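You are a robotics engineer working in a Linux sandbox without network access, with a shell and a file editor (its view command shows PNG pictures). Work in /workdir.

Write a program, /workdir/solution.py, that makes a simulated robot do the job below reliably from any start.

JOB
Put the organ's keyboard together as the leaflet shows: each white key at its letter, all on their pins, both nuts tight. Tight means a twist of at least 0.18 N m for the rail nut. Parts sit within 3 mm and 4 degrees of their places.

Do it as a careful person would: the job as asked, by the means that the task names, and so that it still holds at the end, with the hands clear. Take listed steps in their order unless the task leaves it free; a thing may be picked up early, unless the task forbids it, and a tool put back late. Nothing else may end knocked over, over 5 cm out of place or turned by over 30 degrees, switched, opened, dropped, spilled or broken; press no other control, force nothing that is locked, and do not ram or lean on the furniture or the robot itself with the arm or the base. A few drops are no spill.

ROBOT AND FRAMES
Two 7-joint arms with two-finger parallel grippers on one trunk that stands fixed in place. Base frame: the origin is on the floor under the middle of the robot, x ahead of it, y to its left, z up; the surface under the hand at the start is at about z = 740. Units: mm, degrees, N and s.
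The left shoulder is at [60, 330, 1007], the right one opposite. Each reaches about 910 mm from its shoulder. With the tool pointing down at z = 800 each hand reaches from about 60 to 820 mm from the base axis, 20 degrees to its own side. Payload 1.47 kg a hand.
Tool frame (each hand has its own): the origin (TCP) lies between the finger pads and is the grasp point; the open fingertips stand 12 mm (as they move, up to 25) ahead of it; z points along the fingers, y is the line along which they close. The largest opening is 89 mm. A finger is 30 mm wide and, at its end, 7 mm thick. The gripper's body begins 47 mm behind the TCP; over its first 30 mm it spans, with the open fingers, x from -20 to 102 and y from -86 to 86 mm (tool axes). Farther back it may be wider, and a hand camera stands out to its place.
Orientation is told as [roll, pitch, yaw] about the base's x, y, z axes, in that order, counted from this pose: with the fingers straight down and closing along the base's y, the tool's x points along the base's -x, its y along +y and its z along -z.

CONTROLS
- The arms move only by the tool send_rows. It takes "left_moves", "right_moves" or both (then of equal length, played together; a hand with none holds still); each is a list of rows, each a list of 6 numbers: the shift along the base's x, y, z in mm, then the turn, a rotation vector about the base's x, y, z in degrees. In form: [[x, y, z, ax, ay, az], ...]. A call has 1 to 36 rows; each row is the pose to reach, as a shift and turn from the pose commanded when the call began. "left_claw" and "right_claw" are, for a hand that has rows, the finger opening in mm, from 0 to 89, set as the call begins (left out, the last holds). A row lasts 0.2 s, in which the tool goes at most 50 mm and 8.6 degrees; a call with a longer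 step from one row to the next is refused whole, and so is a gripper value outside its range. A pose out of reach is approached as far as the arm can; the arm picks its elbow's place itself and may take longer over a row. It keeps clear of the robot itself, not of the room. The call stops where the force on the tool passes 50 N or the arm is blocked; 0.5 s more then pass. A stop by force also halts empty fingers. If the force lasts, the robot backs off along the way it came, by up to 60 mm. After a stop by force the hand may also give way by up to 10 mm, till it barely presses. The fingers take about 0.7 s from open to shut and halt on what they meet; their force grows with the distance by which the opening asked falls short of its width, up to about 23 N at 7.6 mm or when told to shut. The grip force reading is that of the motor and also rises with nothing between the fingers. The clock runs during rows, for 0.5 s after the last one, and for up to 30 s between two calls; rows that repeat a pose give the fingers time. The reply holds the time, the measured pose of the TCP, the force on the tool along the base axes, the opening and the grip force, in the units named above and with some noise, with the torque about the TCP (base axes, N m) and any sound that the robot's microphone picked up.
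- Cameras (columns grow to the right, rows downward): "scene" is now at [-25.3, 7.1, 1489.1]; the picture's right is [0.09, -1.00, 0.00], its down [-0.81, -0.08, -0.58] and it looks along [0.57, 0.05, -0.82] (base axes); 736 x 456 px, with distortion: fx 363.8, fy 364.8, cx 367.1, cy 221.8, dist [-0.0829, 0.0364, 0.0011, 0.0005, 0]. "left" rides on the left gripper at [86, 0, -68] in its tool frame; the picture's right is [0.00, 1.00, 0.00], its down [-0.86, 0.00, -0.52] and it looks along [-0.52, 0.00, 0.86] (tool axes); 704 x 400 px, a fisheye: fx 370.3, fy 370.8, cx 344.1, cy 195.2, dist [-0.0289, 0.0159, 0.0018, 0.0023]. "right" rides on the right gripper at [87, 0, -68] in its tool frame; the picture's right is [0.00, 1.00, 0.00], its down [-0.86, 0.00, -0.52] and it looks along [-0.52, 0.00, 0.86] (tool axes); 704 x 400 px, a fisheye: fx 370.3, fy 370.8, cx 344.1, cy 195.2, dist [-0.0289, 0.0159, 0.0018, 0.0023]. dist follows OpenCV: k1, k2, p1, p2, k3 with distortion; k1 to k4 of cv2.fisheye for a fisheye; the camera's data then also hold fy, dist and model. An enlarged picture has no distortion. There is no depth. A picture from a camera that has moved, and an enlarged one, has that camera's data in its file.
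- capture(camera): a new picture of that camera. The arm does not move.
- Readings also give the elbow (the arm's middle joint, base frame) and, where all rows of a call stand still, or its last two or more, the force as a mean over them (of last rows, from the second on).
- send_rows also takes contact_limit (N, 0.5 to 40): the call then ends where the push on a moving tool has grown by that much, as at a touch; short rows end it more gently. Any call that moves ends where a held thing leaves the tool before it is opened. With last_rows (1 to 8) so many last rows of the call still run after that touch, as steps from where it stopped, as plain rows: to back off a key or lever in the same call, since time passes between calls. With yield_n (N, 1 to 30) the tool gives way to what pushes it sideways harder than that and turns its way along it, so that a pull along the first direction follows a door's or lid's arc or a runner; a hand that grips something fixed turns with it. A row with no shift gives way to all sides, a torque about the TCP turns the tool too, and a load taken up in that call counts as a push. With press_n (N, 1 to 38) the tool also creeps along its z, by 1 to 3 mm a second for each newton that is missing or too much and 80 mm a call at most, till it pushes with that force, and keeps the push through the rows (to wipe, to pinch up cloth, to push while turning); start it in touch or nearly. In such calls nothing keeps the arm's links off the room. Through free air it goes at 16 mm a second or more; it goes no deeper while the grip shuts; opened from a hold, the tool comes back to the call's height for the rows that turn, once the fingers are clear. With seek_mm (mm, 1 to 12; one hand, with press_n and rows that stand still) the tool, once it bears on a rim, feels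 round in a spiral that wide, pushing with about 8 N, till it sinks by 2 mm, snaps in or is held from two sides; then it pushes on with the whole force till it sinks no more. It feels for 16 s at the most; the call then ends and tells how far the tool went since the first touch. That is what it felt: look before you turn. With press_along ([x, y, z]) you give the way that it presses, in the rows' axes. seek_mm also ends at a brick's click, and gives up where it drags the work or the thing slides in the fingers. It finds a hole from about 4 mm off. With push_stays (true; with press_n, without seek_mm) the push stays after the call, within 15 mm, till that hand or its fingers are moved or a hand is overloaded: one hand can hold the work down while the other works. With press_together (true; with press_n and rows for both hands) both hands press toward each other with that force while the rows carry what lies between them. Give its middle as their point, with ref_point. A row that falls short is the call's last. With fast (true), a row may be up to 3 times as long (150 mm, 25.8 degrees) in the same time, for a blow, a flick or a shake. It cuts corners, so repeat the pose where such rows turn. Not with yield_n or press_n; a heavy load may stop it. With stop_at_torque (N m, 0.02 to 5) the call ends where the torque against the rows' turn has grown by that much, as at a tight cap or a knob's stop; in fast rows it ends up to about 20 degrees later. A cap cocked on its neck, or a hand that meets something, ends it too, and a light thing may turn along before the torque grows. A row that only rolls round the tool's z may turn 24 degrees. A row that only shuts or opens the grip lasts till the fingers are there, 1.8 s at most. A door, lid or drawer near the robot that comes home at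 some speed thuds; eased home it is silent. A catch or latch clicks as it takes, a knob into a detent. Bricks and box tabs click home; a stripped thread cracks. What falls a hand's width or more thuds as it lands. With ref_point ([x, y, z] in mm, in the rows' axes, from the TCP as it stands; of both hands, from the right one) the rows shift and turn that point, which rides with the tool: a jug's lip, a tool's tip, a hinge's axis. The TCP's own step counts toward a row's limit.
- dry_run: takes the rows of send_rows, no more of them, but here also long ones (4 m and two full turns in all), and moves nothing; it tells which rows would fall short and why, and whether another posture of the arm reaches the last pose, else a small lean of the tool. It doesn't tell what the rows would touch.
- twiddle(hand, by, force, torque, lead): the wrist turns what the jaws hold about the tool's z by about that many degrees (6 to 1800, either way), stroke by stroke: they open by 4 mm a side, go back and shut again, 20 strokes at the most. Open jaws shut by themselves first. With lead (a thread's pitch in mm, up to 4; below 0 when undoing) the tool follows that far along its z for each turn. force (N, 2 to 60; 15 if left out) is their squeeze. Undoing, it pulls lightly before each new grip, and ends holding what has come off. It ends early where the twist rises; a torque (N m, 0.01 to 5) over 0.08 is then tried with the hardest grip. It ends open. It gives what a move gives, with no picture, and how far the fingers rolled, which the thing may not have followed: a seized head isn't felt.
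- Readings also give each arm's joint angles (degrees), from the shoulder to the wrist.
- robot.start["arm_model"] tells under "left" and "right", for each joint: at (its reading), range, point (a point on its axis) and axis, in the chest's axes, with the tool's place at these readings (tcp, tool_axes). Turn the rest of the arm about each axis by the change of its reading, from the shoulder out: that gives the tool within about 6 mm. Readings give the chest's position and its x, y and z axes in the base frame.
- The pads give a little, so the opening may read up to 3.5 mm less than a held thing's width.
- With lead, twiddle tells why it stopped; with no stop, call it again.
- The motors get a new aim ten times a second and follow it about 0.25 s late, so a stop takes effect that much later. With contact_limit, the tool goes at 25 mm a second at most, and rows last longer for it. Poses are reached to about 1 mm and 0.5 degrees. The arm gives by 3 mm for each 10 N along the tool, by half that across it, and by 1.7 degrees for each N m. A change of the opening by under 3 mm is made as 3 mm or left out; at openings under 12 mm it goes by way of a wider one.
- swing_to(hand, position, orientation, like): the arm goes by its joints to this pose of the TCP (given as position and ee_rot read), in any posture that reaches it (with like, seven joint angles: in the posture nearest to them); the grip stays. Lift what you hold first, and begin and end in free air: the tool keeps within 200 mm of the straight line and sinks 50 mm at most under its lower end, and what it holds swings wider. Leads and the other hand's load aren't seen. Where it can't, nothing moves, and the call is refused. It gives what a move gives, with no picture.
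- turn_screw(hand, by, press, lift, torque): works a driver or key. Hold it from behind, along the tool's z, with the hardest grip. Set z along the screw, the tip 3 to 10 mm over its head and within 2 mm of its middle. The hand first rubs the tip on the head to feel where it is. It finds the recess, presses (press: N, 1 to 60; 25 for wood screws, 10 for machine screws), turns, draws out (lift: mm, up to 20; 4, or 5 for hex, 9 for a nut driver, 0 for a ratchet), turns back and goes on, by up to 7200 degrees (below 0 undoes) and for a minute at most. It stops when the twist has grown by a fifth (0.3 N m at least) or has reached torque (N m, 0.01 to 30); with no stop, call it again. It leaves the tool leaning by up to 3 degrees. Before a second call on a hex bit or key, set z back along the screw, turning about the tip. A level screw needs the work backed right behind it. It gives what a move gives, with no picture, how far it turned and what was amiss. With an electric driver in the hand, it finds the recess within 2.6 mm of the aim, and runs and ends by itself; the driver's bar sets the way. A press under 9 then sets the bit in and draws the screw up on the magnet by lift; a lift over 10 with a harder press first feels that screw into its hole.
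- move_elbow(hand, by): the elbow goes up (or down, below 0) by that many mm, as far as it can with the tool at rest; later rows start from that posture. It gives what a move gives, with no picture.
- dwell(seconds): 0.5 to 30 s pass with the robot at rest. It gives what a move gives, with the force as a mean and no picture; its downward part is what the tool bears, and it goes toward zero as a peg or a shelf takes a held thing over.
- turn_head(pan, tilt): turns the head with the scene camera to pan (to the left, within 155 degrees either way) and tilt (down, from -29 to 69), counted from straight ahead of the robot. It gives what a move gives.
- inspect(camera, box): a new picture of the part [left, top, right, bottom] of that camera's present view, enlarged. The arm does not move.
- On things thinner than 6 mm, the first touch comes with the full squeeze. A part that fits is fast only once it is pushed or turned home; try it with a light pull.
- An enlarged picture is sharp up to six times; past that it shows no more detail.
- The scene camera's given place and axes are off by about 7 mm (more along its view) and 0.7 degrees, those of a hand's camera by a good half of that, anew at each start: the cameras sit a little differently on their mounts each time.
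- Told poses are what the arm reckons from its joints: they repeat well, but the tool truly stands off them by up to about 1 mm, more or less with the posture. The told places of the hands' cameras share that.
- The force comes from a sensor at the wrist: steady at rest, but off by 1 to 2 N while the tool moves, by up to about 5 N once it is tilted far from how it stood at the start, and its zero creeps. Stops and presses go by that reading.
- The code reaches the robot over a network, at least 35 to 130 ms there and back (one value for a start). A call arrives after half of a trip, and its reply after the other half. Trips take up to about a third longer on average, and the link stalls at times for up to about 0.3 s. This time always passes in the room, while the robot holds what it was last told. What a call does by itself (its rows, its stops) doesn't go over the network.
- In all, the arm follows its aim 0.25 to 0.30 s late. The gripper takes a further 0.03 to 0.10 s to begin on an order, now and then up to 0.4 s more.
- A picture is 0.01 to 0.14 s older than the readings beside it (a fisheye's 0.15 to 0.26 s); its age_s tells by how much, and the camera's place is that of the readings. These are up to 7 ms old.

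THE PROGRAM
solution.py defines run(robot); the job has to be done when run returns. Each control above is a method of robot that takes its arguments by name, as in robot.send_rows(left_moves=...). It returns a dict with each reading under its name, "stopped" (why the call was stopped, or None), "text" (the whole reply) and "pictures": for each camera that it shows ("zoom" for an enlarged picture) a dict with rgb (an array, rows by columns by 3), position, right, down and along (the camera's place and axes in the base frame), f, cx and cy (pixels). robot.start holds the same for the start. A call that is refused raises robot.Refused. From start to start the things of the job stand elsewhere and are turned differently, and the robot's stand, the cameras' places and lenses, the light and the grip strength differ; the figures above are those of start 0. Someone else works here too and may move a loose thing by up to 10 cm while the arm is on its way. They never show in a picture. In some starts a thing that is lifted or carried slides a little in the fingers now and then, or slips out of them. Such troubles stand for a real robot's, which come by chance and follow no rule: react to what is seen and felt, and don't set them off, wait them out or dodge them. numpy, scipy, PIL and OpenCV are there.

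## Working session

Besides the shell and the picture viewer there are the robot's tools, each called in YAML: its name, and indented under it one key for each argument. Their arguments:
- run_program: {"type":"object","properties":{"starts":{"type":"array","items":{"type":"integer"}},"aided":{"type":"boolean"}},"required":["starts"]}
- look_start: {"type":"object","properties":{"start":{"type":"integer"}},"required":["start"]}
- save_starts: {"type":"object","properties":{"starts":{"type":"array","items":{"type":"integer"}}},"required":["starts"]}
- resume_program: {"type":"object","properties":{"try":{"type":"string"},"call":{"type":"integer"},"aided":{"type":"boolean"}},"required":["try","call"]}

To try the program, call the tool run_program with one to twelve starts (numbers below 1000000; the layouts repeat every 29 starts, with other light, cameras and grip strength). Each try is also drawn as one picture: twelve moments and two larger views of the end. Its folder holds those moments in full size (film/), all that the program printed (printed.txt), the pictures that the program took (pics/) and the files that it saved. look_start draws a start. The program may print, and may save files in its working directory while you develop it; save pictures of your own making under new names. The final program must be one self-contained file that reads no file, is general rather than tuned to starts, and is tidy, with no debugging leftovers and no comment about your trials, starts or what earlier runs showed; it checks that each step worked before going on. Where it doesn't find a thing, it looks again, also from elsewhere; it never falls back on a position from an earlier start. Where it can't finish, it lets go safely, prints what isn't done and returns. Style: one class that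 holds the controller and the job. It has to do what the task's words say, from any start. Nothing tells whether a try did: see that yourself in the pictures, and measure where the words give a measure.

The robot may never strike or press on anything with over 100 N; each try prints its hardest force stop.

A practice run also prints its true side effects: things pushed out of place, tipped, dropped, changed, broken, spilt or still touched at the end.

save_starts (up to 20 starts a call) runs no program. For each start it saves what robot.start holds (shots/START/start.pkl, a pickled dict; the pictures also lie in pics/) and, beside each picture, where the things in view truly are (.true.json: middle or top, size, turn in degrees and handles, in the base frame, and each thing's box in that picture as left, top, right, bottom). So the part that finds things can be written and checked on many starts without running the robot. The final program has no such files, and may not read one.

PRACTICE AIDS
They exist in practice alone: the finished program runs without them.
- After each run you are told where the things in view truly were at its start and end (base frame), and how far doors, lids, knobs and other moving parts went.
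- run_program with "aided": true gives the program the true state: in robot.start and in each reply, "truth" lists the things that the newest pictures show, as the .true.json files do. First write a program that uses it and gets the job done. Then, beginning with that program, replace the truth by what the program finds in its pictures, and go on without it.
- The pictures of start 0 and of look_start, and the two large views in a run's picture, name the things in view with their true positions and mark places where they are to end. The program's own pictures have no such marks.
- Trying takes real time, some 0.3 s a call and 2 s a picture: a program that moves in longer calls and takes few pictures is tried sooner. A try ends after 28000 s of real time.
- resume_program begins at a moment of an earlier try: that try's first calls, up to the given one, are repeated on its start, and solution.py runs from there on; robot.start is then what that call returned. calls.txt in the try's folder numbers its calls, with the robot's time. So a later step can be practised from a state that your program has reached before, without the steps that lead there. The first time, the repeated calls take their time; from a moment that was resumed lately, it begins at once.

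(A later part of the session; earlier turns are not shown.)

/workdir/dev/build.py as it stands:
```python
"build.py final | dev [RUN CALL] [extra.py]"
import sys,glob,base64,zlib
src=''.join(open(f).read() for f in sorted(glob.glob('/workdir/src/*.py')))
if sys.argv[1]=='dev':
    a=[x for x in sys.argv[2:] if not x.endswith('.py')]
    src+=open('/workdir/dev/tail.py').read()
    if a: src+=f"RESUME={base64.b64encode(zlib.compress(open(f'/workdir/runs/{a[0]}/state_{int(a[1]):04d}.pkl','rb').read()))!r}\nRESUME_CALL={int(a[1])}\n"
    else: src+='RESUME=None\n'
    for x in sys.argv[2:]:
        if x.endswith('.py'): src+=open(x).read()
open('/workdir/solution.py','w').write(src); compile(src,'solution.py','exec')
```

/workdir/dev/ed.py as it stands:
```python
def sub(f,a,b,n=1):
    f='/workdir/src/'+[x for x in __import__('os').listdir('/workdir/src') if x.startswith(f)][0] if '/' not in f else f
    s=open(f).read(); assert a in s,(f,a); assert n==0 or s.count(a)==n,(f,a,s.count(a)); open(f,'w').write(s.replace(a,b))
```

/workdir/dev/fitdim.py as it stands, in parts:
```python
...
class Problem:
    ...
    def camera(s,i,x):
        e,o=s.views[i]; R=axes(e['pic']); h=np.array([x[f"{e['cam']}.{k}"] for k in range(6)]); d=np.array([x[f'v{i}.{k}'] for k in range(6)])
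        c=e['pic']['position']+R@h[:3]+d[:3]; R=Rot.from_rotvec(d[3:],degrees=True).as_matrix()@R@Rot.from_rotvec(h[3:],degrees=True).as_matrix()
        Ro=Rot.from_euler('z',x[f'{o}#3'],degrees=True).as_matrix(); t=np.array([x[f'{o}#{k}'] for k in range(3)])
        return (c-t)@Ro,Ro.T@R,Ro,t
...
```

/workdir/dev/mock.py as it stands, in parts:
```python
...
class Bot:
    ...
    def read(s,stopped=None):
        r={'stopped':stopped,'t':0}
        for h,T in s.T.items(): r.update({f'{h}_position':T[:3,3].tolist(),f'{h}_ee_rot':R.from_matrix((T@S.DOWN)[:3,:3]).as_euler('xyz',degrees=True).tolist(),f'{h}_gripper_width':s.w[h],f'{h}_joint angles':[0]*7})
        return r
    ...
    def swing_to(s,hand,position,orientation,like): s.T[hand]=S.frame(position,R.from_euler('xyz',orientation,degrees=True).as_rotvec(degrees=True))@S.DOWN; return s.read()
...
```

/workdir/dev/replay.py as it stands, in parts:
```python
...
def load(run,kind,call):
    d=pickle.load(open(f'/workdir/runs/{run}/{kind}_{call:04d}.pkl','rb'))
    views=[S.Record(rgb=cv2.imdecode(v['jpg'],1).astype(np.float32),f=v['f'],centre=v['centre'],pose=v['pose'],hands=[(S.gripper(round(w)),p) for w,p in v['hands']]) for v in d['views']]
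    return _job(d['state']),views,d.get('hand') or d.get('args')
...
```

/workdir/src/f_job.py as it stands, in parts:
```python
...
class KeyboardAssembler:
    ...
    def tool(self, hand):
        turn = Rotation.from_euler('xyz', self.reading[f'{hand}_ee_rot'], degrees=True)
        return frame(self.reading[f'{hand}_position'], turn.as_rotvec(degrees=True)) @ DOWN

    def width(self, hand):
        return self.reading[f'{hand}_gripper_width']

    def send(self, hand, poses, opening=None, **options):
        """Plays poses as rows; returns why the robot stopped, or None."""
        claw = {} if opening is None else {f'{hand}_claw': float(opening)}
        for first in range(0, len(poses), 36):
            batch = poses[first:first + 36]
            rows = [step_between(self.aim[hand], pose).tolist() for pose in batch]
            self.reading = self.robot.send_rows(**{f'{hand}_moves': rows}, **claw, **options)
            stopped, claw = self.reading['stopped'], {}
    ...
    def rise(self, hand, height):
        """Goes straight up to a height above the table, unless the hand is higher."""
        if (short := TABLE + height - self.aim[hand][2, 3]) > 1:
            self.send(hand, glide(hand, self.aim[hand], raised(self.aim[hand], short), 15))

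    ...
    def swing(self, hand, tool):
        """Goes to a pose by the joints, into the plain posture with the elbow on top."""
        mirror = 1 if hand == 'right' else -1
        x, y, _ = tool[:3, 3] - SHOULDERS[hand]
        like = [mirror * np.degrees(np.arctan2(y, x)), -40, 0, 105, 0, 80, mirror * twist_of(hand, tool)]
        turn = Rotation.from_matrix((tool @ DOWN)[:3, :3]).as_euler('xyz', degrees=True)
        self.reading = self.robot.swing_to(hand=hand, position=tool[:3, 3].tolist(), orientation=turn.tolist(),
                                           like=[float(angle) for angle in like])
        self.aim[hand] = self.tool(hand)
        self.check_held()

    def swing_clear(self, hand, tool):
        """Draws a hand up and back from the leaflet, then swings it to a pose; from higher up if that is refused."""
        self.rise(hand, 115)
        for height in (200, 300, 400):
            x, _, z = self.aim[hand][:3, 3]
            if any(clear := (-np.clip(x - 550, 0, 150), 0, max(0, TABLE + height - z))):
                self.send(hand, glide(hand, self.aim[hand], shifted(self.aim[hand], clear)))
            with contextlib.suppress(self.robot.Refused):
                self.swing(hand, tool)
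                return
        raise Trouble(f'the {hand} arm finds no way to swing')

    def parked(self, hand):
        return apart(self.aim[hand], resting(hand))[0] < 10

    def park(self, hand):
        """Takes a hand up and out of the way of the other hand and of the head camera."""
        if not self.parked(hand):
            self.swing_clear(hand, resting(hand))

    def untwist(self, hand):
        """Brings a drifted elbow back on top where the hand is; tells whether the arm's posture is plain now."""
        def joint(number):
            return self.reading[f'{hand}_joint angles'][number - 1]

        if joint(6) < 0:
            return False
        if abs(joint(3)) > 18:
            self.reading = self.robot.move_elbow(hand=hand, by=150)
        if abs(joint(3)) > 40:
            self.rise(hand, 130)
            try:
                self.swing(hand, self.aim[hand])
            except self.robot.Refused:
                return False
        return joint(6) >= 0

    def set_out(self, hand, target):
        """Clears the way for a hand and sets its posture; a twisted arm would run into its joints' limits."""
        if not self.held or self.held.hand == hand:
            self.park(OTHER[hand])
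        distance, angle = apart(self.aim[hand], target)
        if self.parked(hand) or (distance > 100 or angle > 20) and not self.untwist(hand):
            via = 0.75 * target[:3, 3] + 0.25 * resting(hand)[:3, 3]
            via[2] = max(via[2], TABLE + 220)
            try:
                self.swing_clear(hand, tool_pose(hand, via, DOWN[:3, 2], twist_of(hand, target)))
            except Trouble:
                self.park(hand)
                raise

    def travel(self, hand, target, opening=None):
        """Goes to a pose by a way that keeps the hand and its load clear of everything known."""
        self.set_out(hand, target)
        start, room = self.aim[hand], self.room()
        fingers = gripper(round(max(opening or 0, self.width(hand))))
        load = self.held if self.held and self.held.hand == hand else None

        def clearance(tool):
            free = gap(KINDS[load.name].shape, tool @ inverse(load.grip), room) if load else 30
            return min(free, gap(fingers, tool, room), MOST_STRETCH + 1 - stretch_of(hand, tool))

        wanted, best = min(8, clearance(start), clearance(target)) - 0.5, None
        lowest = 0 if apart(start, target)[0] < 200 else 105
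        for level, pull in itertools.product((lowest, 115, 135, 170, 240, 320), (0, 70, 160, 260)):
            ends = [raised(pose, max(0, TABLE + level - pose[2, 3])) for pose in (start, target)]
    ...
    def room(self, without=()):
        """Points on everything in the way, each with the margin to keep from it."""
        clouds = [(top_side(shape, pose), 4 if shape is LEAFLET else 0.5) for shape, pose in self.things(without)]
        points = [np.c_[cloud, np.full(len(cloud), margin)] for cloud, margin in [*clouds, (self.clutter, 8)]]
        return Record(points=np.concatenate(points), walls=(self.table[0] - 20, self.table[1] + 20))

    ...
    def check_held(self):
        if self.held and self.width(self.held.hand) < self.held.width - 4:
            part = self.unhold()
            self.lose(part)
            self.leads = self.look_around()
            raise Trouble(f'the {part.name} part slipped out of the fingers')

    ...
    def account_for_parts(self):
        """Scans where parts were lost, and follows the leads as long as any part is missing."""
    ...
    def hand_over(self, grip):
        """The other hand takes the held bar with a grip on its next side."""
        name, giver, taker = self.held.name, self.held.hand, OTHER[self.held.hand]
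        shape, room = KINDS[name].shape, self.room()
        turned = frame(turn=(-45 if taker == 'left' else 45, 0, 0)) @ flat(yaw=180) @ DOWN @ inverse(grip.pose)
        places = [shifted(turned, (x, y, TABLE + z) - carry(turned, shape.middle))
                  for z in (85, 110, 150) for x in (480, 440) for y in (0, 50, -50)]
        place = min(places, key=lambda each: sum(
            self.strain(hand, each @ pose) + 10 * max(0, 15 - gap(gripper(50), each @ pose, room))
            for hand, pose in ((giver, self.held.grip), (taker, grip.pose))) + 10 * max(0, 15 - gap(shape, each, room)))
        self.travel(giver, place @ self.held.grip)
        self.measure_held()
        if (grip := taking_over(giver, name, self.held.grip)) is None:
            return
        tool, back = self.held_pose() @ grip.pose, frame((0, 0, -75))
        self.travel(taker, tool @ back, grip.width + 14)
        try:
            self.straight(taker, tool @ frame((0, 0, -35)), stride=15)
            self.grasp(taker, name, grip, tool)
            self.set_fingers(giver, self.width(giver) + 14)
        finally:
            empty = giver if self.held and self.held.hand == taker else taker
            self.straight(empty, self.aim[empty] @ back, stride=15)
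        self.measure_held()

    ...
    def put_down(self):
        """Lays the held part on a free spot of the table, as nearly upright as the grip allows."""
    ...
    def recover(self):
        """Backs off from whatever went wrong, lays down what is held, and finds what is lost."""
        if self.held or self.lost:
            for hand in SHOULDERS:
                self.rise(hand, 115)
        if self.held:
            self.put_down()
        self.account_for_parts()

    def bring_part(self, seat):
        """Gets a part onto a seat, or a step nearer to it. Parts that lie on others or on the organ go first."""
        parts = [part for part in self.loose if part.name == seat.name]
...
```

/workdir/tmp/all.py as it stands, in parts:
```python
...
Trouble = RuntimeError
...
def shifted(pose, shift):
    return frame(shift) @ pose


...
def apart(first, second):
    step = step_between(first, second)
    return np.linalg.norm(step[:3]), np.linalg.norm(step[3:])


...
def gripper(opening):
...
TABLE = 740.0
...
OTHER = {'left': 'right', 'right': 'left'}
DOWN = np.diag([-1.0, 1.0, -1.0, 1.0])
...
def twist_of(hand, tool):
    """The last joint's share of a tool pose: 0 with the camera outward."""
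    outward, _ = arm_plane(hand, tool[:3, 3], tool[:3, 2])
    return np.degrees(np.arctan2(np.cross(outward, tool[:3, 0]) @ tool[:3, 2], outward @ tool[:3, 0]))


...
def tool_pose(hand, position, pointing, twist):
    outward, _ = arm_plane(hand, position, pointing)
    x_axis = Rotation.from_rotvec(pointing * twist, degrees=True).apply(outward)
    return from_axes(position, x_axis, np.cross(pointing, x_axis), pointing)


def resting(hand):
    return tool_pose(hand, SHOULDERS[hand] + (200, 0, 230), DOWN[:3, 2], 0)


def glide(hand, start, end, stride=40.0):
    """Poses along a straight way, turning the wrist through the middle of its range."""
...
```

resume_program:
  try: "029_start44"
  call: 615

```text
start 44: the program ran to its end; ended at 1254 s after 147 calls; force stops 0; side effects: none; picture: runs/030_start44/film.png
truly, at the start (base frame, mm): white organ key middle [532.0, -230.0, 749.0], turned -95.0 degrees; black organ key middle [556.0, 459.0, 754.0], turned -90.0 degrees; white organ key middle [613.0, 393.0, 749.0], turned -95.0 degrees; black organ key middle [545.0, 285.0, 754.0], turned -87.0 degrees; white organ key middle [519.0, 215.0, 749.0], turned -81.0 degrees; white organ key middle [635.0, -468.0, 749.0], turned -180.0 degrees; black organ key middle [590.0, -157.0, 754.0], turned -96.0 degrees; white organ key middle [600.0, 574.0, 749.0], turned 34.0 degrees; black organ key middle [626.0, -277.0, 754.0], turned -86.0 degrees; white organ key middle [619.0, -325.0, 749.0], turned -90.0 degrees; black organ key middle [732.0, -211.0, 754.0], turned -25.0 degrees; white organ key middle [615.0, 339.0, 749.0], turned -90.0 degrees; wide organ key middle [591.0, -111.0, 749.0], turned -91.0 degrees; front strip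 middle [433.0, 36.0, 751.0], turned 171.0 degrees; hold-down rail middle [768.0, 450.0, 746.0], turned 78.0 degrees; rail nut middle [893.0, -161.0, 748.0], turned 168.0 degrees
truly, at the end (base frame, mm): white organ key middle [666.0, 132.0, 771.0], turned -90.0 degrees; black organ key middle [690.0, 123.0, 776.0], turned -90.0 degrees; white organ key middle [666.0, 109.0, 771.0], turned -90.0 degrees; black organ key middle [691.0, 95.0, 776.0], turned -90.0 degrees; white organ key middle [666.0, 85.0, 771.0], turned -90.0 degrees; white organ key middle [666.0, 62.0, 771.0], turned -90.0 degrees; black organ key middle [690.0, 53.0, 776.0], turned -90.0 degrees; white organ key middle [665.0, 38.0, 771.0], turned -90.0 degrees; black organ key middle [691.0, 0.0, 776.0], turned -90.0 degrees; white organ key middle [666.0, 15.0, 771.0], turned -90.0 degrees; black organ key middle [691.0, 27.0, 776.0], turned -90.0 degrees; white organ key middle [666.0, -9.0, 771.0], turned -90.0 degrees; wide organ key middle [666.0, -32.0, 771.0], turned -90.0 degrees; front strip middle [571.0, 50.0, 763.0], turned 90.0 degrees; hold-down rail middle [724.0, 50.0, 788.0], turned -90.0 degrees; rail nut middle [515.0, -108.0, 748.0], turned -168.0 degrees
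```

```bash
cd /workdir; sed -E 's/ t=[0-9]+ real=[0-9]+//' runs/030_start44/log.txt | cut -c1-190 | head -40; cat runs/030_start44/printed.txt | tail -5; sed -n '614,632p' runs/030_start44/calls.txt; python3 - <<'EOF'
import pickle
d=pickle.load(open('/workdir/shots/0/start.pkl','rb')); m=d['arm_model']['right']; print(type(m), m.keys() if hasattr(m,'keys') else '')
for v in (m.values() if hasattr(m,'values') else m):
    if isinstance(v,list) and isinstance(v[0],dict): print([x['range'] for x in v])
EOF
```

```text
--- right nut (call 615)
right nut: the right arm finds no way to swing
--- right nut (call 626)
right nut: the right arm finds no way to swing
--- right nut (call 636)
right nut: the right arm finds no way to swing
--- right nut (call 646)
right nut: the right arm finds no way to swing
--- right nut (call 656)
right nut: the right arm finds no way to swing
--- right nut (call 664)
right nut: the right arm finds no way to swing
--- right nut (call 672)
right nut: the right arm finds no way to swing
--- right nut (call 680)
right nut: the right arm finds no way to swing
--- right nut (call 688)
right nut: the right arm finds no way to swing
--- right nut (call 696)
right nut: the right arm finds no way to swing
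--- right nut (call 704)
right nut: the right arm finds no way to swing
--- right nut (call 712)
right nut: the right arm finds no way to swing
--- right nut (call 720)
right nut: the right arm finds no way to swing
--- right nut (call 728)
right nut: the right arm finds no way to swing
--- right nut (call 736)
right nut: the right arm finds no way to swing
--- right nut (call 744)
right nut: the right arm finds no way to swing
Giving up: the right nut could not be fitted. Not done: right nut.
[757] feel: left 26.0 F [0.3, -0.7, 1.1] stop False
    swing_to 762 right [11, 31, 28, 81, 158, -63, -104] -> [0, -40, 0, 104, 0, 116, 0]
END 762 real=1233
614 1165.0 s move_elbow
615 1167.6 s send_rows
616 1169.2 s send_rows
617 1170.6 s send_rows
618 1171.7 s send_rows
619 1172.8 s send_rows
620 1173.8 s send_rows
621 1175.3 s send_rows
622 1176.3 s send_rows
623 1177.3 s send_rows
624 1178.3 s send_rows
625 1179.5 s send_rows
626 1180.5 s send_rows
627 1181.4 s send_rows
628 1182.4 s send_rows
629 1183.7 s send_rows
630 1184.6 s send_rows
631 1185.5 s send_rows
632 1186.4 s send_rows
<class 'dict'> dict_keys(['at', 'range', 'point', 'axis', 'slides', 'tcp', 'tool_axes'])
```

```bash
cd /workdir/dev; python3 - <<'EOF'
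from ed import sub
s=open('/workdir/src/f_job.py').read()
a=s.index("    def swing_clear(self"); b=s.index("    def travel(self, hand, target")
new='''    def parked(self, hand):
        return apart(self.aim[hand], resting(hand))[0] < 10

    def park(self, hand):
        """Takes a hand up and out of the way of the other hand and of the head camera."""
        if self.parked(hand):
            return
        self.rise(hand, 115)
        for height in (200, 300, 400):
            x, _, z = self.aim[hand][:3, 3]
            clear = shifted(self.aim[hand], (-np.clip(x - 550, 0, 150), 0, max(0, TABLE + height - z)))
            self.send(hand, glide(hand, self.aim[hand], clear))
            if self.swing(hand, resting(hand)):
                return
        raise Trouble(f'the {hand} hand finds no way to its resting place')

    def untwist(self, hand):
        """Undoes a drifted elbow or a wrist bent backward, which would run the joints into their limits.

        The wrist only swings back with an empty hand.
        """
        if self.joint(hand, 6) < 0 and not self.load(hand):
            self.park(hand)
            return
        if abs(self.joint(hand, 3)) > 18:
            self.reading = self.robot.move_elbow(hand=hand, by=150)
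        if abs(self.joint(hand, 3)) > 40:
            self.rise(hand, 130)
            self.swing(hand, self.aim[hand])

    def set_out(self, hand, target):
        """Clears the way for a hand and sets its posture."""
        if not self.load(OTHER[hand]):
            self.park(OTHER[hand])
        distance, angle = apart(self.aim[hand], target)
        if not self.parked(hand) and (distance > 100 or angle > 20):
            self.untwist(hand)
        if self.parked(hand):
            via = 0.75 * target[:3, 3] + 0.25 * resting(hand)[:3, 3]
            via[2] = max(via[2], TABLE + 220)
            self.swing(hand, tool_pose(hand, via, DOWN[:3, 2], twist_of(hand, target)))

'''
open('/workdir/src/f_job.py','w').write(s[:a]+new+s[b:])
sub('f_',"""        \"\"\"Goes to a pose by the joints, into the plain posture with the elbow on top.\"\"\"
""","""        \"\"\"Goes to a pose by the joints, into the plain posture with the elbow on top; tells whether it could.\"\"\"
""")
sub('f_',"""        self.reading = self.robot.swing_to(hand=hand, position=tool[:3, 3].tolist(), orientation=turn.tolist(),
                                           like=[float(angle) for angle in like])
        self.aim[hand] = self.tool(hand)
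        self.check_held()
""","""        try:
            self.reading = self.robot.swing_to(hand=hand, position=tool[:3, 3].tolist(), orientation=turn.tolist(),
                                               like=[float(angle) for angle in like])
        except self.robot.Refused:
            return False
        self.aim[hand] = self.tool(hand)
        self.check_held()
        return True
""")
sub('f_',"""        return self.reading[f'{hand}_gripper_width']

""","""        return self.reading[f'{hand}_gripper_width']

    def joint(self, hand, number):
        return self.reading[f'{hand}_joint angles'][number - 1]

    def load(self, hand):
        return self.held if self.held and self.held.hand == hand else None

""")
sub('f_',"""        start, room = self.aim[hand], self.room()
        fingers = gripper(round(max(opening or 0, self.width(hand))))
        load = self.held if self.held and self.held.hand == hand else None
""","""        start, room, load = self.aim[hand], self.room(), self.load(hand)
        fingers = gripper(round(max(opening or 0, self.width(hand))))
""")
sub('f_',"""            empty = giver if self.held and self.held.hand == taker else taker
""","""            empty = giver if self.load(taker) else taker
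""")
sub('f_',"""            self.put_down()
        self.account_for_parts()
""","""            self.put_down()
        for hand in {hand for hand, _ in self.failed}:
            self.park(hand)
        self.account_for_parts()
""")
EOF
cd /workdir; python3 dev/build.py dev 029_start44 615; awk 'length>120{print FILENAME":"FNR": "length}' src/*.py
```

```text
(no output)
```

resume_program:
  try: "029_start44"
  call: 615

```text
start 44: the program ran to its end; ended at 1503 s after 153 calls; force stops 0; side effects: none; picture: runs/031_start44/film.png
truly, at the start (base frame, mm): white organ key middle [532.0, -230.0, 749.0], turned -95.0 degrees; black organ key middle [556.0, 459.0, 754.0], turned -90.0 degrees; white organ key middle [613.0, 393.0, 749.0], turned -95.0 degrees; black organ key middle [545.0, 285.0, 754.0], turned -87.0 degrees; white organ key middle [519.0, 215.0, 749.0], turned -81.0 degrees; white organ key middle [635.0, -468.0, 749.0], turned -180.0 degrees; black organ key middle [590.0, -157.0, 754.0], turned -96.0 degrees; white organ key middle [600.0, 574.0, 749.0], turned 34.0 degrees; black organ key middle [626.0, -277.0, 754.0], turned -86.0 degrees; white organ key middle [619.0, -325.0, 749.0], turned -90.0 degrees; black organ key middle [732.0, -211.0, 754.0], turned -25.0 degrees; white organ key middle [615.0, 339.0, 749.0], turned -90.0 degrees; wide organ key middle [591.0, -111.0, 749.0], turned -91.0 degrees; front strip middle [433.0, 36.0, 751.0], turned 171.0 degrees; hold-down rail middle [768.0, 450.0, 746.0], turned 78.0 degrees; rail nut middle [893.0, -161.0, 748.0], turned 168.0 degrees
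truly, at the end (base frame, mm): white organ key middle [666.0, 132.0, 771.0], turned -90.0 degrees; black organ key middle [690.0, 123.0, 776.0], turned -90.0 degrees; white organ key middle [666.0, 109.0, 771.0], turned -90.0 degrees; black organ key middle [691.0, 95.0, 776.0], turned -90.0 degrees; white organ key middle [666.0, 85.0, 771.0], turned -90.0 degrees; white organ key middle [666.0, 62.0, 771.0], turned -90.0 degrees; black organ key middle [690.0, 53.0, 776.0], turned -90.0 degrees; white organ key middle [665.0, 38.0, 771.0], turned -90.0 degrees; black organ key middle [691.0, 0.0, 776.0], turned -90.0 degrees; white organ key middle [666.0, 15.0, 771.0], turned -90.0 degrees; black organ key middle [691.0, 27.0, 776.0], turned -90.0 degrees; white organ key middle [666.0, -9.0, 771.0], turned -90.0 degrees; wide organ key middle [666.0, -32.0, 771.0], turned -90.0 degrees; front strip middle [571.0, 50.0, 763.0], turned 90.0 degrees; hold-down rail middle [724.0, 50.0, 788.0], turned -90.0 degrees; rail nut middle [724.0, -62.0, 802.0], turned -142.0 degrees
```

```bash
cd /workdir; sed -E 's/ t=[0-9]+ real=[0-9]+//' runs/031_start44/log.txt | grep -v "   fit" | cut -c1-170 | head -50
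```

```text
--- right nut (call 615)
    move_elbow 616 right [18, 73, 46, 27, 133, -87, -109] -> [18, 73, 46, 26, 132, -87, -109]
[620] measure_held: [-0.1  0.   0.1  0.  -0.1  0. ]
[623] feel: left 3.5 F [0.1, -1.0, 1.0] stop False
[625] put_down: PUT nut[460, -121, 748]0.00
[632] measure_held: [ 0.1  0.1  0.6  0.  -0.2  0. ]
[632] pick_up: nut right side 0 hold 0 pitch 8 open 34 twist 121 direct True dw -0.0 [6, 46, 42, 91, 140, -64, -29]
    move_elbow 633 right [6, 46, 42, 91, 140, -64, -29] -> [24, 40, 13, 89, 163, -58, -46]
right nut: the right hand did not arrive: it fell short
--- right nut (call 634)
    move_elbow 635 right [21, 73, 34, 24, 144, -86, -112] -> [20, 72, 34, 26, 144, -85, -111]
[637] measure_held: [-0.  0.  0.  0. -0.  0.]
[640] feel: left 3.1 F [0.2, -0.4, 1.0] stop False
[642] put_down: PUT nut[460, -120, 748]0.00
    swing_to 645 right [14, 34, 29, 80, 158, -76, -44] -> [0, -40, 0, 104, 0, 116, 0]
    swing_to 646 right [0, -40, 0, 104, 0, 116, 0] -> [2, -17, 21, 134, 7, 62, 114]
right nut: the fingers closed to 0.0 mm, not on the nut part
--- right nut (call 652)
    swing_to 655 right [5, 1, 26, 119, -8, 64, 125] -> [0, -41, 0, 105, 0, 116, 0]
    swing_to 656 right [0, -41, 0, 105, 0, 116, 0] -> [26, -20, 1, 127, 0, 73, 3]
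[664] scan: SCAN [ 460. -120.] found nut[386, -76, 748]0.78 missing []
[671] measure_held: [-0.   0.2  0.6 -0.1 -0.1 -0. ]
[671] pick_up: nut right side 0 hold 0 pitch 8 open 34 twist 128 direct True dw -0.0 [16, 7, 25, 135, -14, 44, 138]
    move_elbow 672 right [16, 7, 25, 135, -14, 44, 138] -> [16, 7, 25, 135, -14, 44, 138]
[674] measure_held: [-0. -0.  0. -0. -0. -0.]
[674] bed_in: [ 0.2  0.  -0.1 -0.   0.  -0.4]
[675] settle: [-0.3 -0.   0.4 -0.4 -0.   0.4]
[677] feel: left 1.9 F [1.0, -0.5, 1.1] stop False
[678] feel: left 1.9 F [1.9, -0.7, 3.6] stop False
[679] measure_held: [ 0.3  0.   0.2  0.  -0.   0. ]
[681] let_go: [0.3 0.1 1.6 0.3 0.1 1.6]
    move_elbow 682 right [10, 52, 25, 59, -25, 66, 34] -> [10, 52, 24, 59, -24, 65, 34]
[684] bed_in: [ 0.   0.1 -0.  -0.   0.  -0.4]
[761] stroke: RESIST 9 of 120
[765] stroke: RESIST 9 of 120
    swing_to 768 right [-38, 34, 69, 107, -12, 49, -59] -> [0, -40, 0, 104, 0, 116, 0]
END 768 real=369
```

```bash
cd /workdir; for r in runs/029_*; do grep -B1 -E "pick_up: (strip|rail)" $r/log.txt | grep measure_held | sed -E 's/.*measure_held: //' | tr '\n' ' '; echo; done; python3 dev/build.py dev
```

```text
[-0.2 -0.1  0.5  0.  -0.2 -0.2] [-0.6 -0.  -0.   0.  -0.4 -0.3] [ 0.7  0.1 -1.  -0.   0.6  0.1] 
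[ 0.4 -0.  -0.  -0.  -0.2 -0.1] [-0.9  0.3 -3.5  0.  -1.7 -0.1] 
[-0.5 -0.2  0.  -0.  -0.5  0.1] [ 1.7 -0.1 -2.5  0.   0.2 -0. ] 
[-0.5 -0.1  0.1  0.  -0.4  0. ] [ 2.9 -0.3 -2.1  0.1  0.4 -0.2] 
[-0.  -0.3  0.1 -0.  -0.  -0.2] [-0.5 -0.  -1.1  0.  -0.1 -0. ] 
[ 0.4 -0.3  0.1 -0.   0.   0.1] [ 0.1  0.1 -1.6 -0.   0.7  0.1] 
```

run_program:
  starts: [29,32,33,35,39,45,46,48]

```text
start 29: the program ran to its end; ended at 1499 s after 712 calls; force stops 0; side effects: none; picture: runs/032_start29/film.png
truly, at the start (base frame, mm): white organ key middle [571.0, -332.0, 749.0], turned -99.0 degrees; black organ key middle [610.0, 332.0, 754.0], turned -88.0 degrees; white organ key middle [526.0, 284.0, 749.0], turned -81.0 degrees; black organ key middle [632.0, 181.0, 754.0], turned -91.0 degrees; white organ key middle [549.0, 133.0, 749.0], turned 99.0 degrees; white organ key middle [605.0, -539.0, 749.0], turned 150.0 degrees; black organ key middle [627.0, -281.0, 754.0], turned -87.0 degrees; white organ key middle [667.0, 376.0, 749.0], turned -96.0 degrees; black organ key middle [615.0, -385.0, 754.0], turned -88.0 degrees; white organ key middle [582.0, -424.0, 749.0], turned -87.0 degrees; black organ key middle [813.0, -254.0, 754.0], turned 127.0 degrees; white organ key middle [593.0, 224.0, 749.0], turned 94.0 degrees; wide organ key middle [593.0, -228.0, 749.0], turned 98.0 degrees; front strip middle [380.0, -37.0, 751.0], turned -117.0 degrees; hold-down rail middle [505.0, 439.0, 746.0], turned 4.0 degrees; rail nut middle [829.0, -398.0, 748.0], turned -107.0 degrees
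truly, at the end (base frame, mm): white organ key middle [665.0, 32.0, 771.0], turned -90.0 degrees; black organ key middle [690.0, -74.0, 776.0], turned -90.0 degrees; white organ key middle [666.0, 9.0, 771.0], turned -90.0 degrees; black organ key middle [691.0, 23.0, 776.0], turned -90.0 degrees; white organ key middle [666.0, -15.0, 771.0], turned -90.0 degrees; white organ key middle [666.0, -38.0, 771.0], turned -90.0 degrees; black organ key middle [690.0, -5.0, 776.0], turned -90.0 degrees; white organ key middle [666.0, -62.0, 771.0], turned -90.0 degrees; black organ key middle [690.0, -47.0, 776.0], turned -90.0 degrees; white organ key middle [665.0, -86.0, 771.0], turned -90.0 degrees; black organ key middle [691.0, -100.0, 776.0], turned -90.0 degrees; white organ key middle [665.0, -109.0, 771.0], turned -90.0 degrees; wide organ key middle [666.0, -132.0, 771.0], turned -90.0 degrees; front strip middle [571.0, -50.0, 763.0], turned -90.0 degrees; hold-down rail middle [724.0, -49.0, 788.0], turned 90.0 degrees; rail nut middle [724.0, -162.0, 802.0], turned -109.0 degrees

start 32: the program ran to its end; ended at 1519 s after 745 calls; force stops 0; side effects: none; picture: runs/032_start32/film.png
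truly, at the start (base frame, mm): white organ key middle [592.0, -230.0, 749.0], turned -91.0 degrees; black organ key middle [662.0, 443.0, 754.0], turned -107.0 degrees; white organ key middle [531.0, 388.0, 749.0], turned -92.0 degrees; black organ key middle [707.0, 236.0, 754.0], turned -81.0 degrees; white organ key middle [483.0, 191.0, 749.0], turned -69.0 degrees; white organ key middle [534.0, -417.0, 749.0], turned -1.0 degrees; black organ key middle [656.0, -183.0, 754.0], turned -84.0 degrees; white organ key middle [553.0, 556.0, 749.0], turned 58.0 degrees; black organ key middle [506.0, -290.0, 754.0], turned 78.0 degrees; white organ key middle [696.0, -333.0, 749.0], turned -84.0 degrees; black organ key middle [771.0, -162.0, 754.0], turned 161.0 degrees; white organ key middle [551.0, 329.0, 749.0], turned -92.0 degrees; wide organ key middle [615.0, -136.0, 749.0], turned -90.0 degrees; front strip middle [412.0, 80.0, 751.0], turned -177.0 degrees; hold-down rail middle [801.0, 243.0, 746.0], turned -94.0 degrees; rail nut middle [871.0, -231.0, 748.0], turned 102.0 degrees
truly, at the end (base frame, mm): white organ key middle [665.0, 132.0, 771.0], turned -90.0 degrees; black organ key middle [690.0, 95.0, 776.0], turned -90.0 degrees; white organ key middle [665.0, 108.0, 771.0], turned -90.0 degrees; black organ key middle [691.0, 123.0, 776.0], turned -90.0 degrees; white organ key middle [666.0, 85.0, 771.0], turned -90.0 degrees; white organ key middle [665.0, 62.0, 771.0], turned -90.0 degrees; black organ key middle [690.0, 53.0, 776.0], turned -91.0 degrees; white organ key middle [666.0, 38.0, 771.0], turned -90.0 degrees; black organ key middle [690.0, 26.0, 776.0], turned -90.0 degrees; white organ key middle [665.0, 14.0, 771.0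], turned -90.0 degrees; black organ key middle [691.0, -1.0, 776.0], turned -90.0 degrees; white organ key middle [666.0, -9.0, 771.0], turned -90.0 degrees; wide organ key middle [665.0, -32.0, 771.0], turned -90.0 degrees; front strip middle [571.0, 50.0, 763.0], turned -90.0 degrees; hold-down rail middle [724.0, 50.0, 788.0], turned -90.0 degrees; rail nut middle [724.0, -62.0, 802.0], turned -172.0 degrees

start 33: the program ran to its end; ended at 1472 s after 708 calls; force stops 0; side effects: none; picture: runs/032_start33/film.png
truly, at the start (base frame, mm): white organ key middle [595.0, -332.0, 749.0], turned -91.0 degrees; black organ key middle [575.0, 393.0, 754.0], turned 10.0 degrees; white organ key middle [546.0, 295.0, 749.0], turned -83.0 degrees; black organ key middle [706.0, 199.0, 754.0], turned -108.0 degrees; white organ key middle [586.0, 136.0, 749.0], turned -94.0 degrees; white organ key middle [595.0, -545.0, 749.0], turned 103.0 degrees; black organ key middle [637.0, -263.0, 754.0], turned -60.0 degrees; white organ key middle [769.0, 432.0, 749.0], turned -20.0 degrees; black organ key middle [585.0, -377.0, 754.0], turned -80.0 degrees; white organ key middle [626.0, -452.0, 749.0], turned -86.0 degrees; black organ key middle [788.0, -301.0, 754.0], turned 150.0 degrees; white organ key middle [544.0, 233.0, 749.0], turned 84.0 degrees; wide organ key middle [444.0, -152.0, 749.0], turned 121.0 degrees; front strip middle [454.0, 69.0, 751.0], turned -94.0 degrees; hold-down rail middle [797.0, 141.0, 746.0], turned -87.0 degrees; rail nut middle [870.0, -305.0, 748.0], turned -48.0 degrees
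truly, at the end (base frame, mm): white organ key middle [666.0, 32.0, 771.0], turned -90.0 degrees; black organ key middle [691.0, -74.0, 776.0], turned -90.0 degrees; white organ key middle [666.0, 9.0, 771.0], turned -90.0 degrees; black organ key middle [690.0, 22.0, 776.0], turned -90.0 degrees; white organ key middle [666.0, -15.0, 771.0], turned -90.0 degrees; white organ key middle [666.0, -38.0, 771.0], turned -90.0 degrees; black organ key middle [691.0, -5.0, 776.0], turned -90.0 degrees; white organ key middle [665.0, -62.0, 771.0], turned -90.0 degrees; black organ key middle [691.0, -47.0, 776.0], turned -90.0 degrees; white organ key middle [666.0, -86.0, 771.0], turned -90.0 degrees; black organ key middle [690.0, -101.0, 776.0], turned -90.0 degrees; white organ key middle [665.0, -109.0, 771.0], turned -90.0 degrees; wide organ key middle [665.0, -132.0, 771.0], turned -90.0 degrees; front strip middle [571.0, -50.0, 763.0], turned -90.0 degrees; hold-down rail middle [725.0, -50.0, 788.0], turned -90.0 degrees; rail nut middle [724.0, -162.0, 802.0], turned 10.0 degrees

start 35: the program ran to its end; ended at 1467 s after 695 calls; force stops 0; side effects: none; picture: runs/032_start35/film.png
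truly, at the start (base frame, mm): white organ key middle [589.0, -330.0, 749.0], turned -88.0 degrees; black organ key middle [595.0, 368.0, 754.0], turned -119.0 degrees; white organ key middle [529.0, 288.0, 749.0], turned -83.0 degrees; black organ key middle [592.0, 182.0, 754.0], turned -89.0 degrees; white organ key middle [576.0, 125.0, 749.0], turned 104.0 degrees; white organ key middle [682.0, -546.0, 749.0], turned -82.0 degrees; black organ key middle [580.0, -290.0, 754.0], turned -90.0 degrees; white organ key middle [554.0, 486.0, 749.0], turned -97.0 degrees; black organ key middle [497.0, -375.0, 754.0], turned 91.0 degrees; white organ key middle [602.0, -412.0, 749.0], turned -88.0 degrees; black organ key middle [735.0, -296.0, 754.0], turned 34.0 degrees; white organ key middle [572.0, 224.0, 749.0], turned -89.0 degrees; wide organ key middle [536.0, -238.0, 749.0], turned -90.0 degrees; front strip middle [441.0, -142.0, 751.0], turned -30.0 degrees; hold-down rail middle [784.0, 324.0, 746.0], turned -100.0 degrees; rail nut middle [830.0, -340.0, 748.0], turned 87.0 degrees
truly, at the end (base frame, mm): white organ key middle [665.0, 32.0, 771.0], turned -90.0 degrees; black organ key middle [689.0, 23.0, 776.0], turned -90.0 degrees; white organ key middle [666.0, 9.0, 771.0], turned -90.0 degrees; black organ key middle [691.0, -73.0, 776.0], turned -90.0 degrees; white organ key middle [666.0, -15.0, 771.0], turned -90.0 degrees; white organ key middle [665.0, -38.0, 771.0], turned -90.0 degrees; black organ key middle [690.0, -5.0, 776.0], turned -90.0 degrees; white organ key middle [666.0, -62.0, 771.0], turned -90.0 degrees; black organ key middle [691.0, -101.0, 776.0], turned -90.0 degrees; white organ key middle [666.0, -85.0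, 771.0], turned -90.0 degrees; black organ key middle [690.0, -47.0, 776.0], turned -90.0 degrees; white organ key middle [666.0, -109.0, 771.0], turned -90.0 degrees; wide organ key middle [666.0, -132.0, 771.0], turned -90.0 degrees; front strip middle [571.0, -50.0, 763.0], turned -90.0 degrees; hold-down rail middle [725.0, -50.0, 788.0], turned 90.0 degrees; rail nut middle [724.0, -162.0, 802.0], turned 71.0 degrees

start 39: the program ran to its end; ended at 1406 s after 690 calls; force stops 0; side effects: none; picture: runs/032_start39/film.png
truly, at the start (base frame, mm): white organ key middle [582.0, -126.0, 749.0], turned -92.0 degrees; black organ key middle [704.0, 538.0, 754.0], turned -98.0 degrees; white organ key middle [569.0, 483.0, 749.0], turned -92.0 degrees; black organ key middle [649.0, 367.0, 754.0], turned -72.0 degrees; white organ key middle [505.0, 283.0, 749.0], turned -45.0 degrees; white organ key middle [449.0, -306.0, 749.0], turned -175.0 degrees; black organ key middle [620.0, -85.0, 754.0], turned -88.0 degrees; white organ key middle [528.0, 618.0, 749.0], turned 56.0 degrees; black organ key middle [597.0, -177.0, 754.0], turned -95.0 degrees; white organ key middle [661.0, -301.0, 749.0], turned 145.0 degrees; black organ key middle [777.0, -102.0, 754.0], turned 115.0 degrees; white organ key middle [537.0, 431.0, 749.0], turned -96.0 degrees; wide organ key middle [539.0, -39.0, 749.0], turned -83.0 degrees; front strip middle [441.0, 69.0, 751.0], turned 28.0 degrees; hold-down rail middle [804.0, 366.0, 746.0], turned -88.0 degrees; rail nut middle [899.0, -199.0, 748.0], turned 148.0 degrees
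truly, at the end (base frame, mm): white organ key middle [665.0, 232.0, 771.0], turned -90.0 degrees; black organ key middle [691.0, 195.0, 776.0], turned -90.0 degrees; white organ key middle [666.0, 208.0, 771.0], turned -90.0 degrees; black organ key middle [691.0, 222.0, 776.0], turned -90.0 degrees; white organ key middle [666.0, 185.0, 771.0], turned -90.0 degrees; white organ key middle [665.0, 162.0, 771.0], turned -90.0 degrees; black organ key middle [690.0, 153.0, 776.0], turned -90.0 degrees; white organ key middle [665.0, 138.0, 771.0], turned -90.0 degrees; black organ key middle [690.0, 126.0, 776.0], turned -90.0 degrees; white organ key middle [666.0, 115.0, 771.0], turned -90.0 degrees; black organ key middle [691.0, 99.0, 776.0], turned -90.0 degrees; white organ key middle [666.0, 91.0, 771.0], turned -90.0 degrees; wide organ key middle [666.0, 67.0, 771.0], turned -90.0 degrees; front strip middle [571.0, 150.0, 763.0], turned 90.0 degrees; hold-down rail middle [725.0, 150.0, 788.0], turned 90.0 degrees; rail nut middle [724.0, 38.0, 802.0], turned -111.0 degrees

start 45: the program ran to its end; ended at 1537 s after 732 calls; force stops 0; side effects: none; picture: runs/032_start45/film.png
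truly, at the start (base frame, mm): white organ key middle [562.0, -132.0, 749.0], turned -97.0 degrees; black organ key middle [546.0, 546.0, 754.0], turned -75.0 degrees; white organ key middle [342.0, 426.0, 749.0], turned 5.0 degrees; black organ key middle [726.0, 376.0, 754.0], turned -100.0 degrees; white organ key middle [539.0, 347.0, 749.0], turned -96.0 degrees; white organ key middle [655.0, -369.0, 749.0], turned -94.0 degrees; black organ key middle [591.0, -77.0, 754.0], turned -93.0 degrees; white organ key middle [549.0, 688.0, 749.0], turned 157.0 degrees; black organ key middle [565.0, -191.0, 754.0], turned -95.0 degrees; white organ key middle [597.0, -253.0, 749.0], turned -86.0 degrees; black organ key middle [718.0, -87.0, 754.0], turned 165.0 degrees; white organ key middle [696.0, 452.0, 749.0], turned -79.0 degrees; wide organ key middle [533.0, -5.0, 749.0], turned -93.0 degrees; front strip middle [413.0, 153.0, 751.0], turned 67.0 degrees; hold-down rail middle [904.0, 454.0, 746.0], turned -69.0 degrees; rail nut middle [713.0, -187.0, 748.0], turned -75.0 degrees
truly, at the end (base frame, mm): white organ key middle [666.0, 232.0, 771.0], turned -90.0 degrees; black organ key middle [691.0, 222.0, 776.0], turned -90.0 degrees; white organ key middle [666.0, 208.0, 771.0], turned -90.0 degrees; black organ key middle [691.0, 195.0, 776.0], turned -90.0 degrees; white organ key middle [666.0, 185.0, 771.0], turned -90.0 degrees; white organ key middle [666.0, 162.0, 771.0], turned -90.0 degrees; black organ key middle [690.0, 153.0, 776.0], turned -91.0 degrees; white organ key middle [666.0, 138.0, 771.0], turned -90.0 degrees; black organ key middle [689.0, 126.0, 776.0], turned -90.0 degrees; white organ key middle [666.0, 115.0, 771.0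], turned -90.0 degrees; black organ key middle [691.0, 99.0, 776.0], turned -90.0 degrees; white organ key middle [666.0, 91.0, 771.0], turned -90.0 degrees; wide organ key middle [666.0, 67.0, 771.0], turned -90.0 degrees; front strip middle [571.0, 150.0, 763.0], turned 90.0 degrees; hold-down rail middle [724.0, 149.0, 788.0], turned -90.0 degrees; rail nut middle [724.0, 262.0, 802.0], turned 173.0 degrees

start 46: the program ran to its end; ended at 1442 s after 694 calls; force stops 0; side effects: none; picture: runs/032_start46/film.png
truly, at the start (base frame, mm): white organ key middle [552.0, -275.0, 749.0], turned -92.0 degrees; black organ key middle [371.0, 270.0, 754.0], turned 36.0 degrees; white organ key middle [622.0, 362.0, 749.0], turned -88.0 degrees; black organ key middle [627.0, 186.0, 754.0], turned -73.0 degrees; white organ key middle [406.0, 113.0, 749.0], turned 30.0 degrees; white organ key middle [747.0, -497.0, 749.0], turned 14.0 degrees; black organ key middle [547.0, -218.0, 754.0], turned -78.0 degrees; white organ key middle [631.0, 534.0, 749.0], turned -65.0 degrees; black organ key middle [735.0, -316.0, 754.0], turned 94.0 degrees; white organ key middle [595.0, -374.0, 749.0], turned -92.0 degrees; black organ key middle [736.0, -236.0, 754.0], turned -34.0 degrees; white organ key middle [601.0, 276.0, 749.0], turned -92.0 degrees; wide organ key middle [591.0, -157.0, 749.0], turned -98.0 degrees; front strip middle [421.0, -110.0, 751.0], turned 114.0 degrees; hold-down rail middle [902.0, 326.0, 746.0], turned -44.0 degrees; rail nut middle [907.0, -298.0, 748.0], turned 146.0 degrees
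truly, at the end (base frame, mm): white organ key middle [666.0, 82.0, 771.0], turned -90.0 degrees; black organ key middle [690.0, 45.0, 776.0], turned -90.0 degrees; white organ key middle [666.0, 58.0, 771.0], turned -90.0 degrees; black organ key middle [691.0, 72.0, 776.0], turned -90.0 degrees; white organ key middle [666.0, 35.0, 771.0], turned -90.0 degrees; white organ key middle [666.0, 11.0, 771.0], turned -90.0 degrees; black organ key middle [690.0, -24.0, 776.0], turned -90.0 degrees; white organ key middle [666.0, -12.0, 771.0], turned -90.0 degrees; black organ key middle [690.0, -50.0, 776.0], turned -90.0 degrees; white organ key middle [665.0, -36.0, 771.0], turned -90.0 degrees; black organ key middle [690.0, 3.0, 776.0], turned -90.0 degrees; white organ key middle [666.0, -59.0, 771.0], turned -90.0 degrees; wide organ key middle [666.0, -82.0, 771.0], turned -90.0 degrees; front strip middle [571.0, -1.0, 763.0], turned 90.0 degrees; hold-down rail middle [724.0, 1.0, 788.0], turned -90.0 degrees; rail nut middle [724.0, -112.0, 802.0], turned 98.0 degrees

start 48: the program ran to its end; ended at 2065 s after 929 calls; force stops 0; side effects: none; picture: runs/032_start48/film.png
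truly, at the start (base frame, mm): white organ key middle [571.0, -237.0, 749.0], turned -89.0 degrees; black organ key middle [686.0, 458.0, 754.0], turned -73.0 degrees; white organ key middle [516.0, 378.0, 749.0], turned -169.0 degrees; black organ key middle [668.0, 241.0, 754.0], turned -110.0 degrees; white organ key middle [520.0, 175.0, 749.0], turned 5.0 degrees; white organ key middle [565.0, -396.0, 749.0], turned -89.0 degrees; black organ key middle [616.0, -182.0, 754.0], turned -96.0 degrees; white organ key middle [629.0, 534.0, 749.0], turned 96.0 degrees; black organ key middle [575.0, -293.0, 754.0], turned -92.0 degrees; white organ key middle [594.0, -344.0, 749.0], turned -97.0 degrees; black organ key middle [735.0, -158.0, 754.0], turned 179.0 degrees; white organ key middle [718.0, 363.0, 749.0], turned -70.0 degrees; wide organ key middle [526.0, -105.0, 749.0], turned -110.0 degrees; front strip middle [388.0, 145.0, 751.0], turned 140.0 degrees; hold-down rail middle [844.0, 310.0, 746.0], turned 97.0 degrees; rail nut middle [742.0, -307.0, 748.0], turned -106.0 degrees
truly, at the end (base frame, mm): white organ key middle [665.0, 132.0, 771.0], turned -90.0 degrees; black organ key middle [691.0, 95.0, 776.0], turned -90.0 degrees; white organ key middle [666.0, 108.0, 771.0], turned -90.0 degrees; black organ key middle [690.0, 123.0, 776.0], turned -90.0 degrees; white organ key middle [665.0, 85.0, 771.0], turned -90.0 degrees; white organ key middle [666.0, 62.0, 771.0], turned -90.0 degrees; black organ key middle [690.0, 53.0, 776.0], turned -91.0 degrees; white organ key middle [665.0, 38.0, 771.0], turned -90.0 degrees; black organ key middle [690.0, 26.0, 776.0], turned -90.0 degrees; white organ key middle [666.0, 15.0, 771.0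], turned -90.0 degrees; black organ key middle [690.0, 0.0, 776.0], turned -90.0 degrees; white organ key middle [665.0, -9.0, 771.0], turned -90.0 degrees; wide organ key middle [666.0, -32.0, 771.0], turned -90.0 degrees; front strip middle [571.0, 50.0, 763.0], turned 90.0 degrees; hold-down rail middle [725.0, 50.0, 788.0], turned 90.0 degrees; rail nut middle [724.0, 162.0, 802.0], turned 142.0 degrees
```

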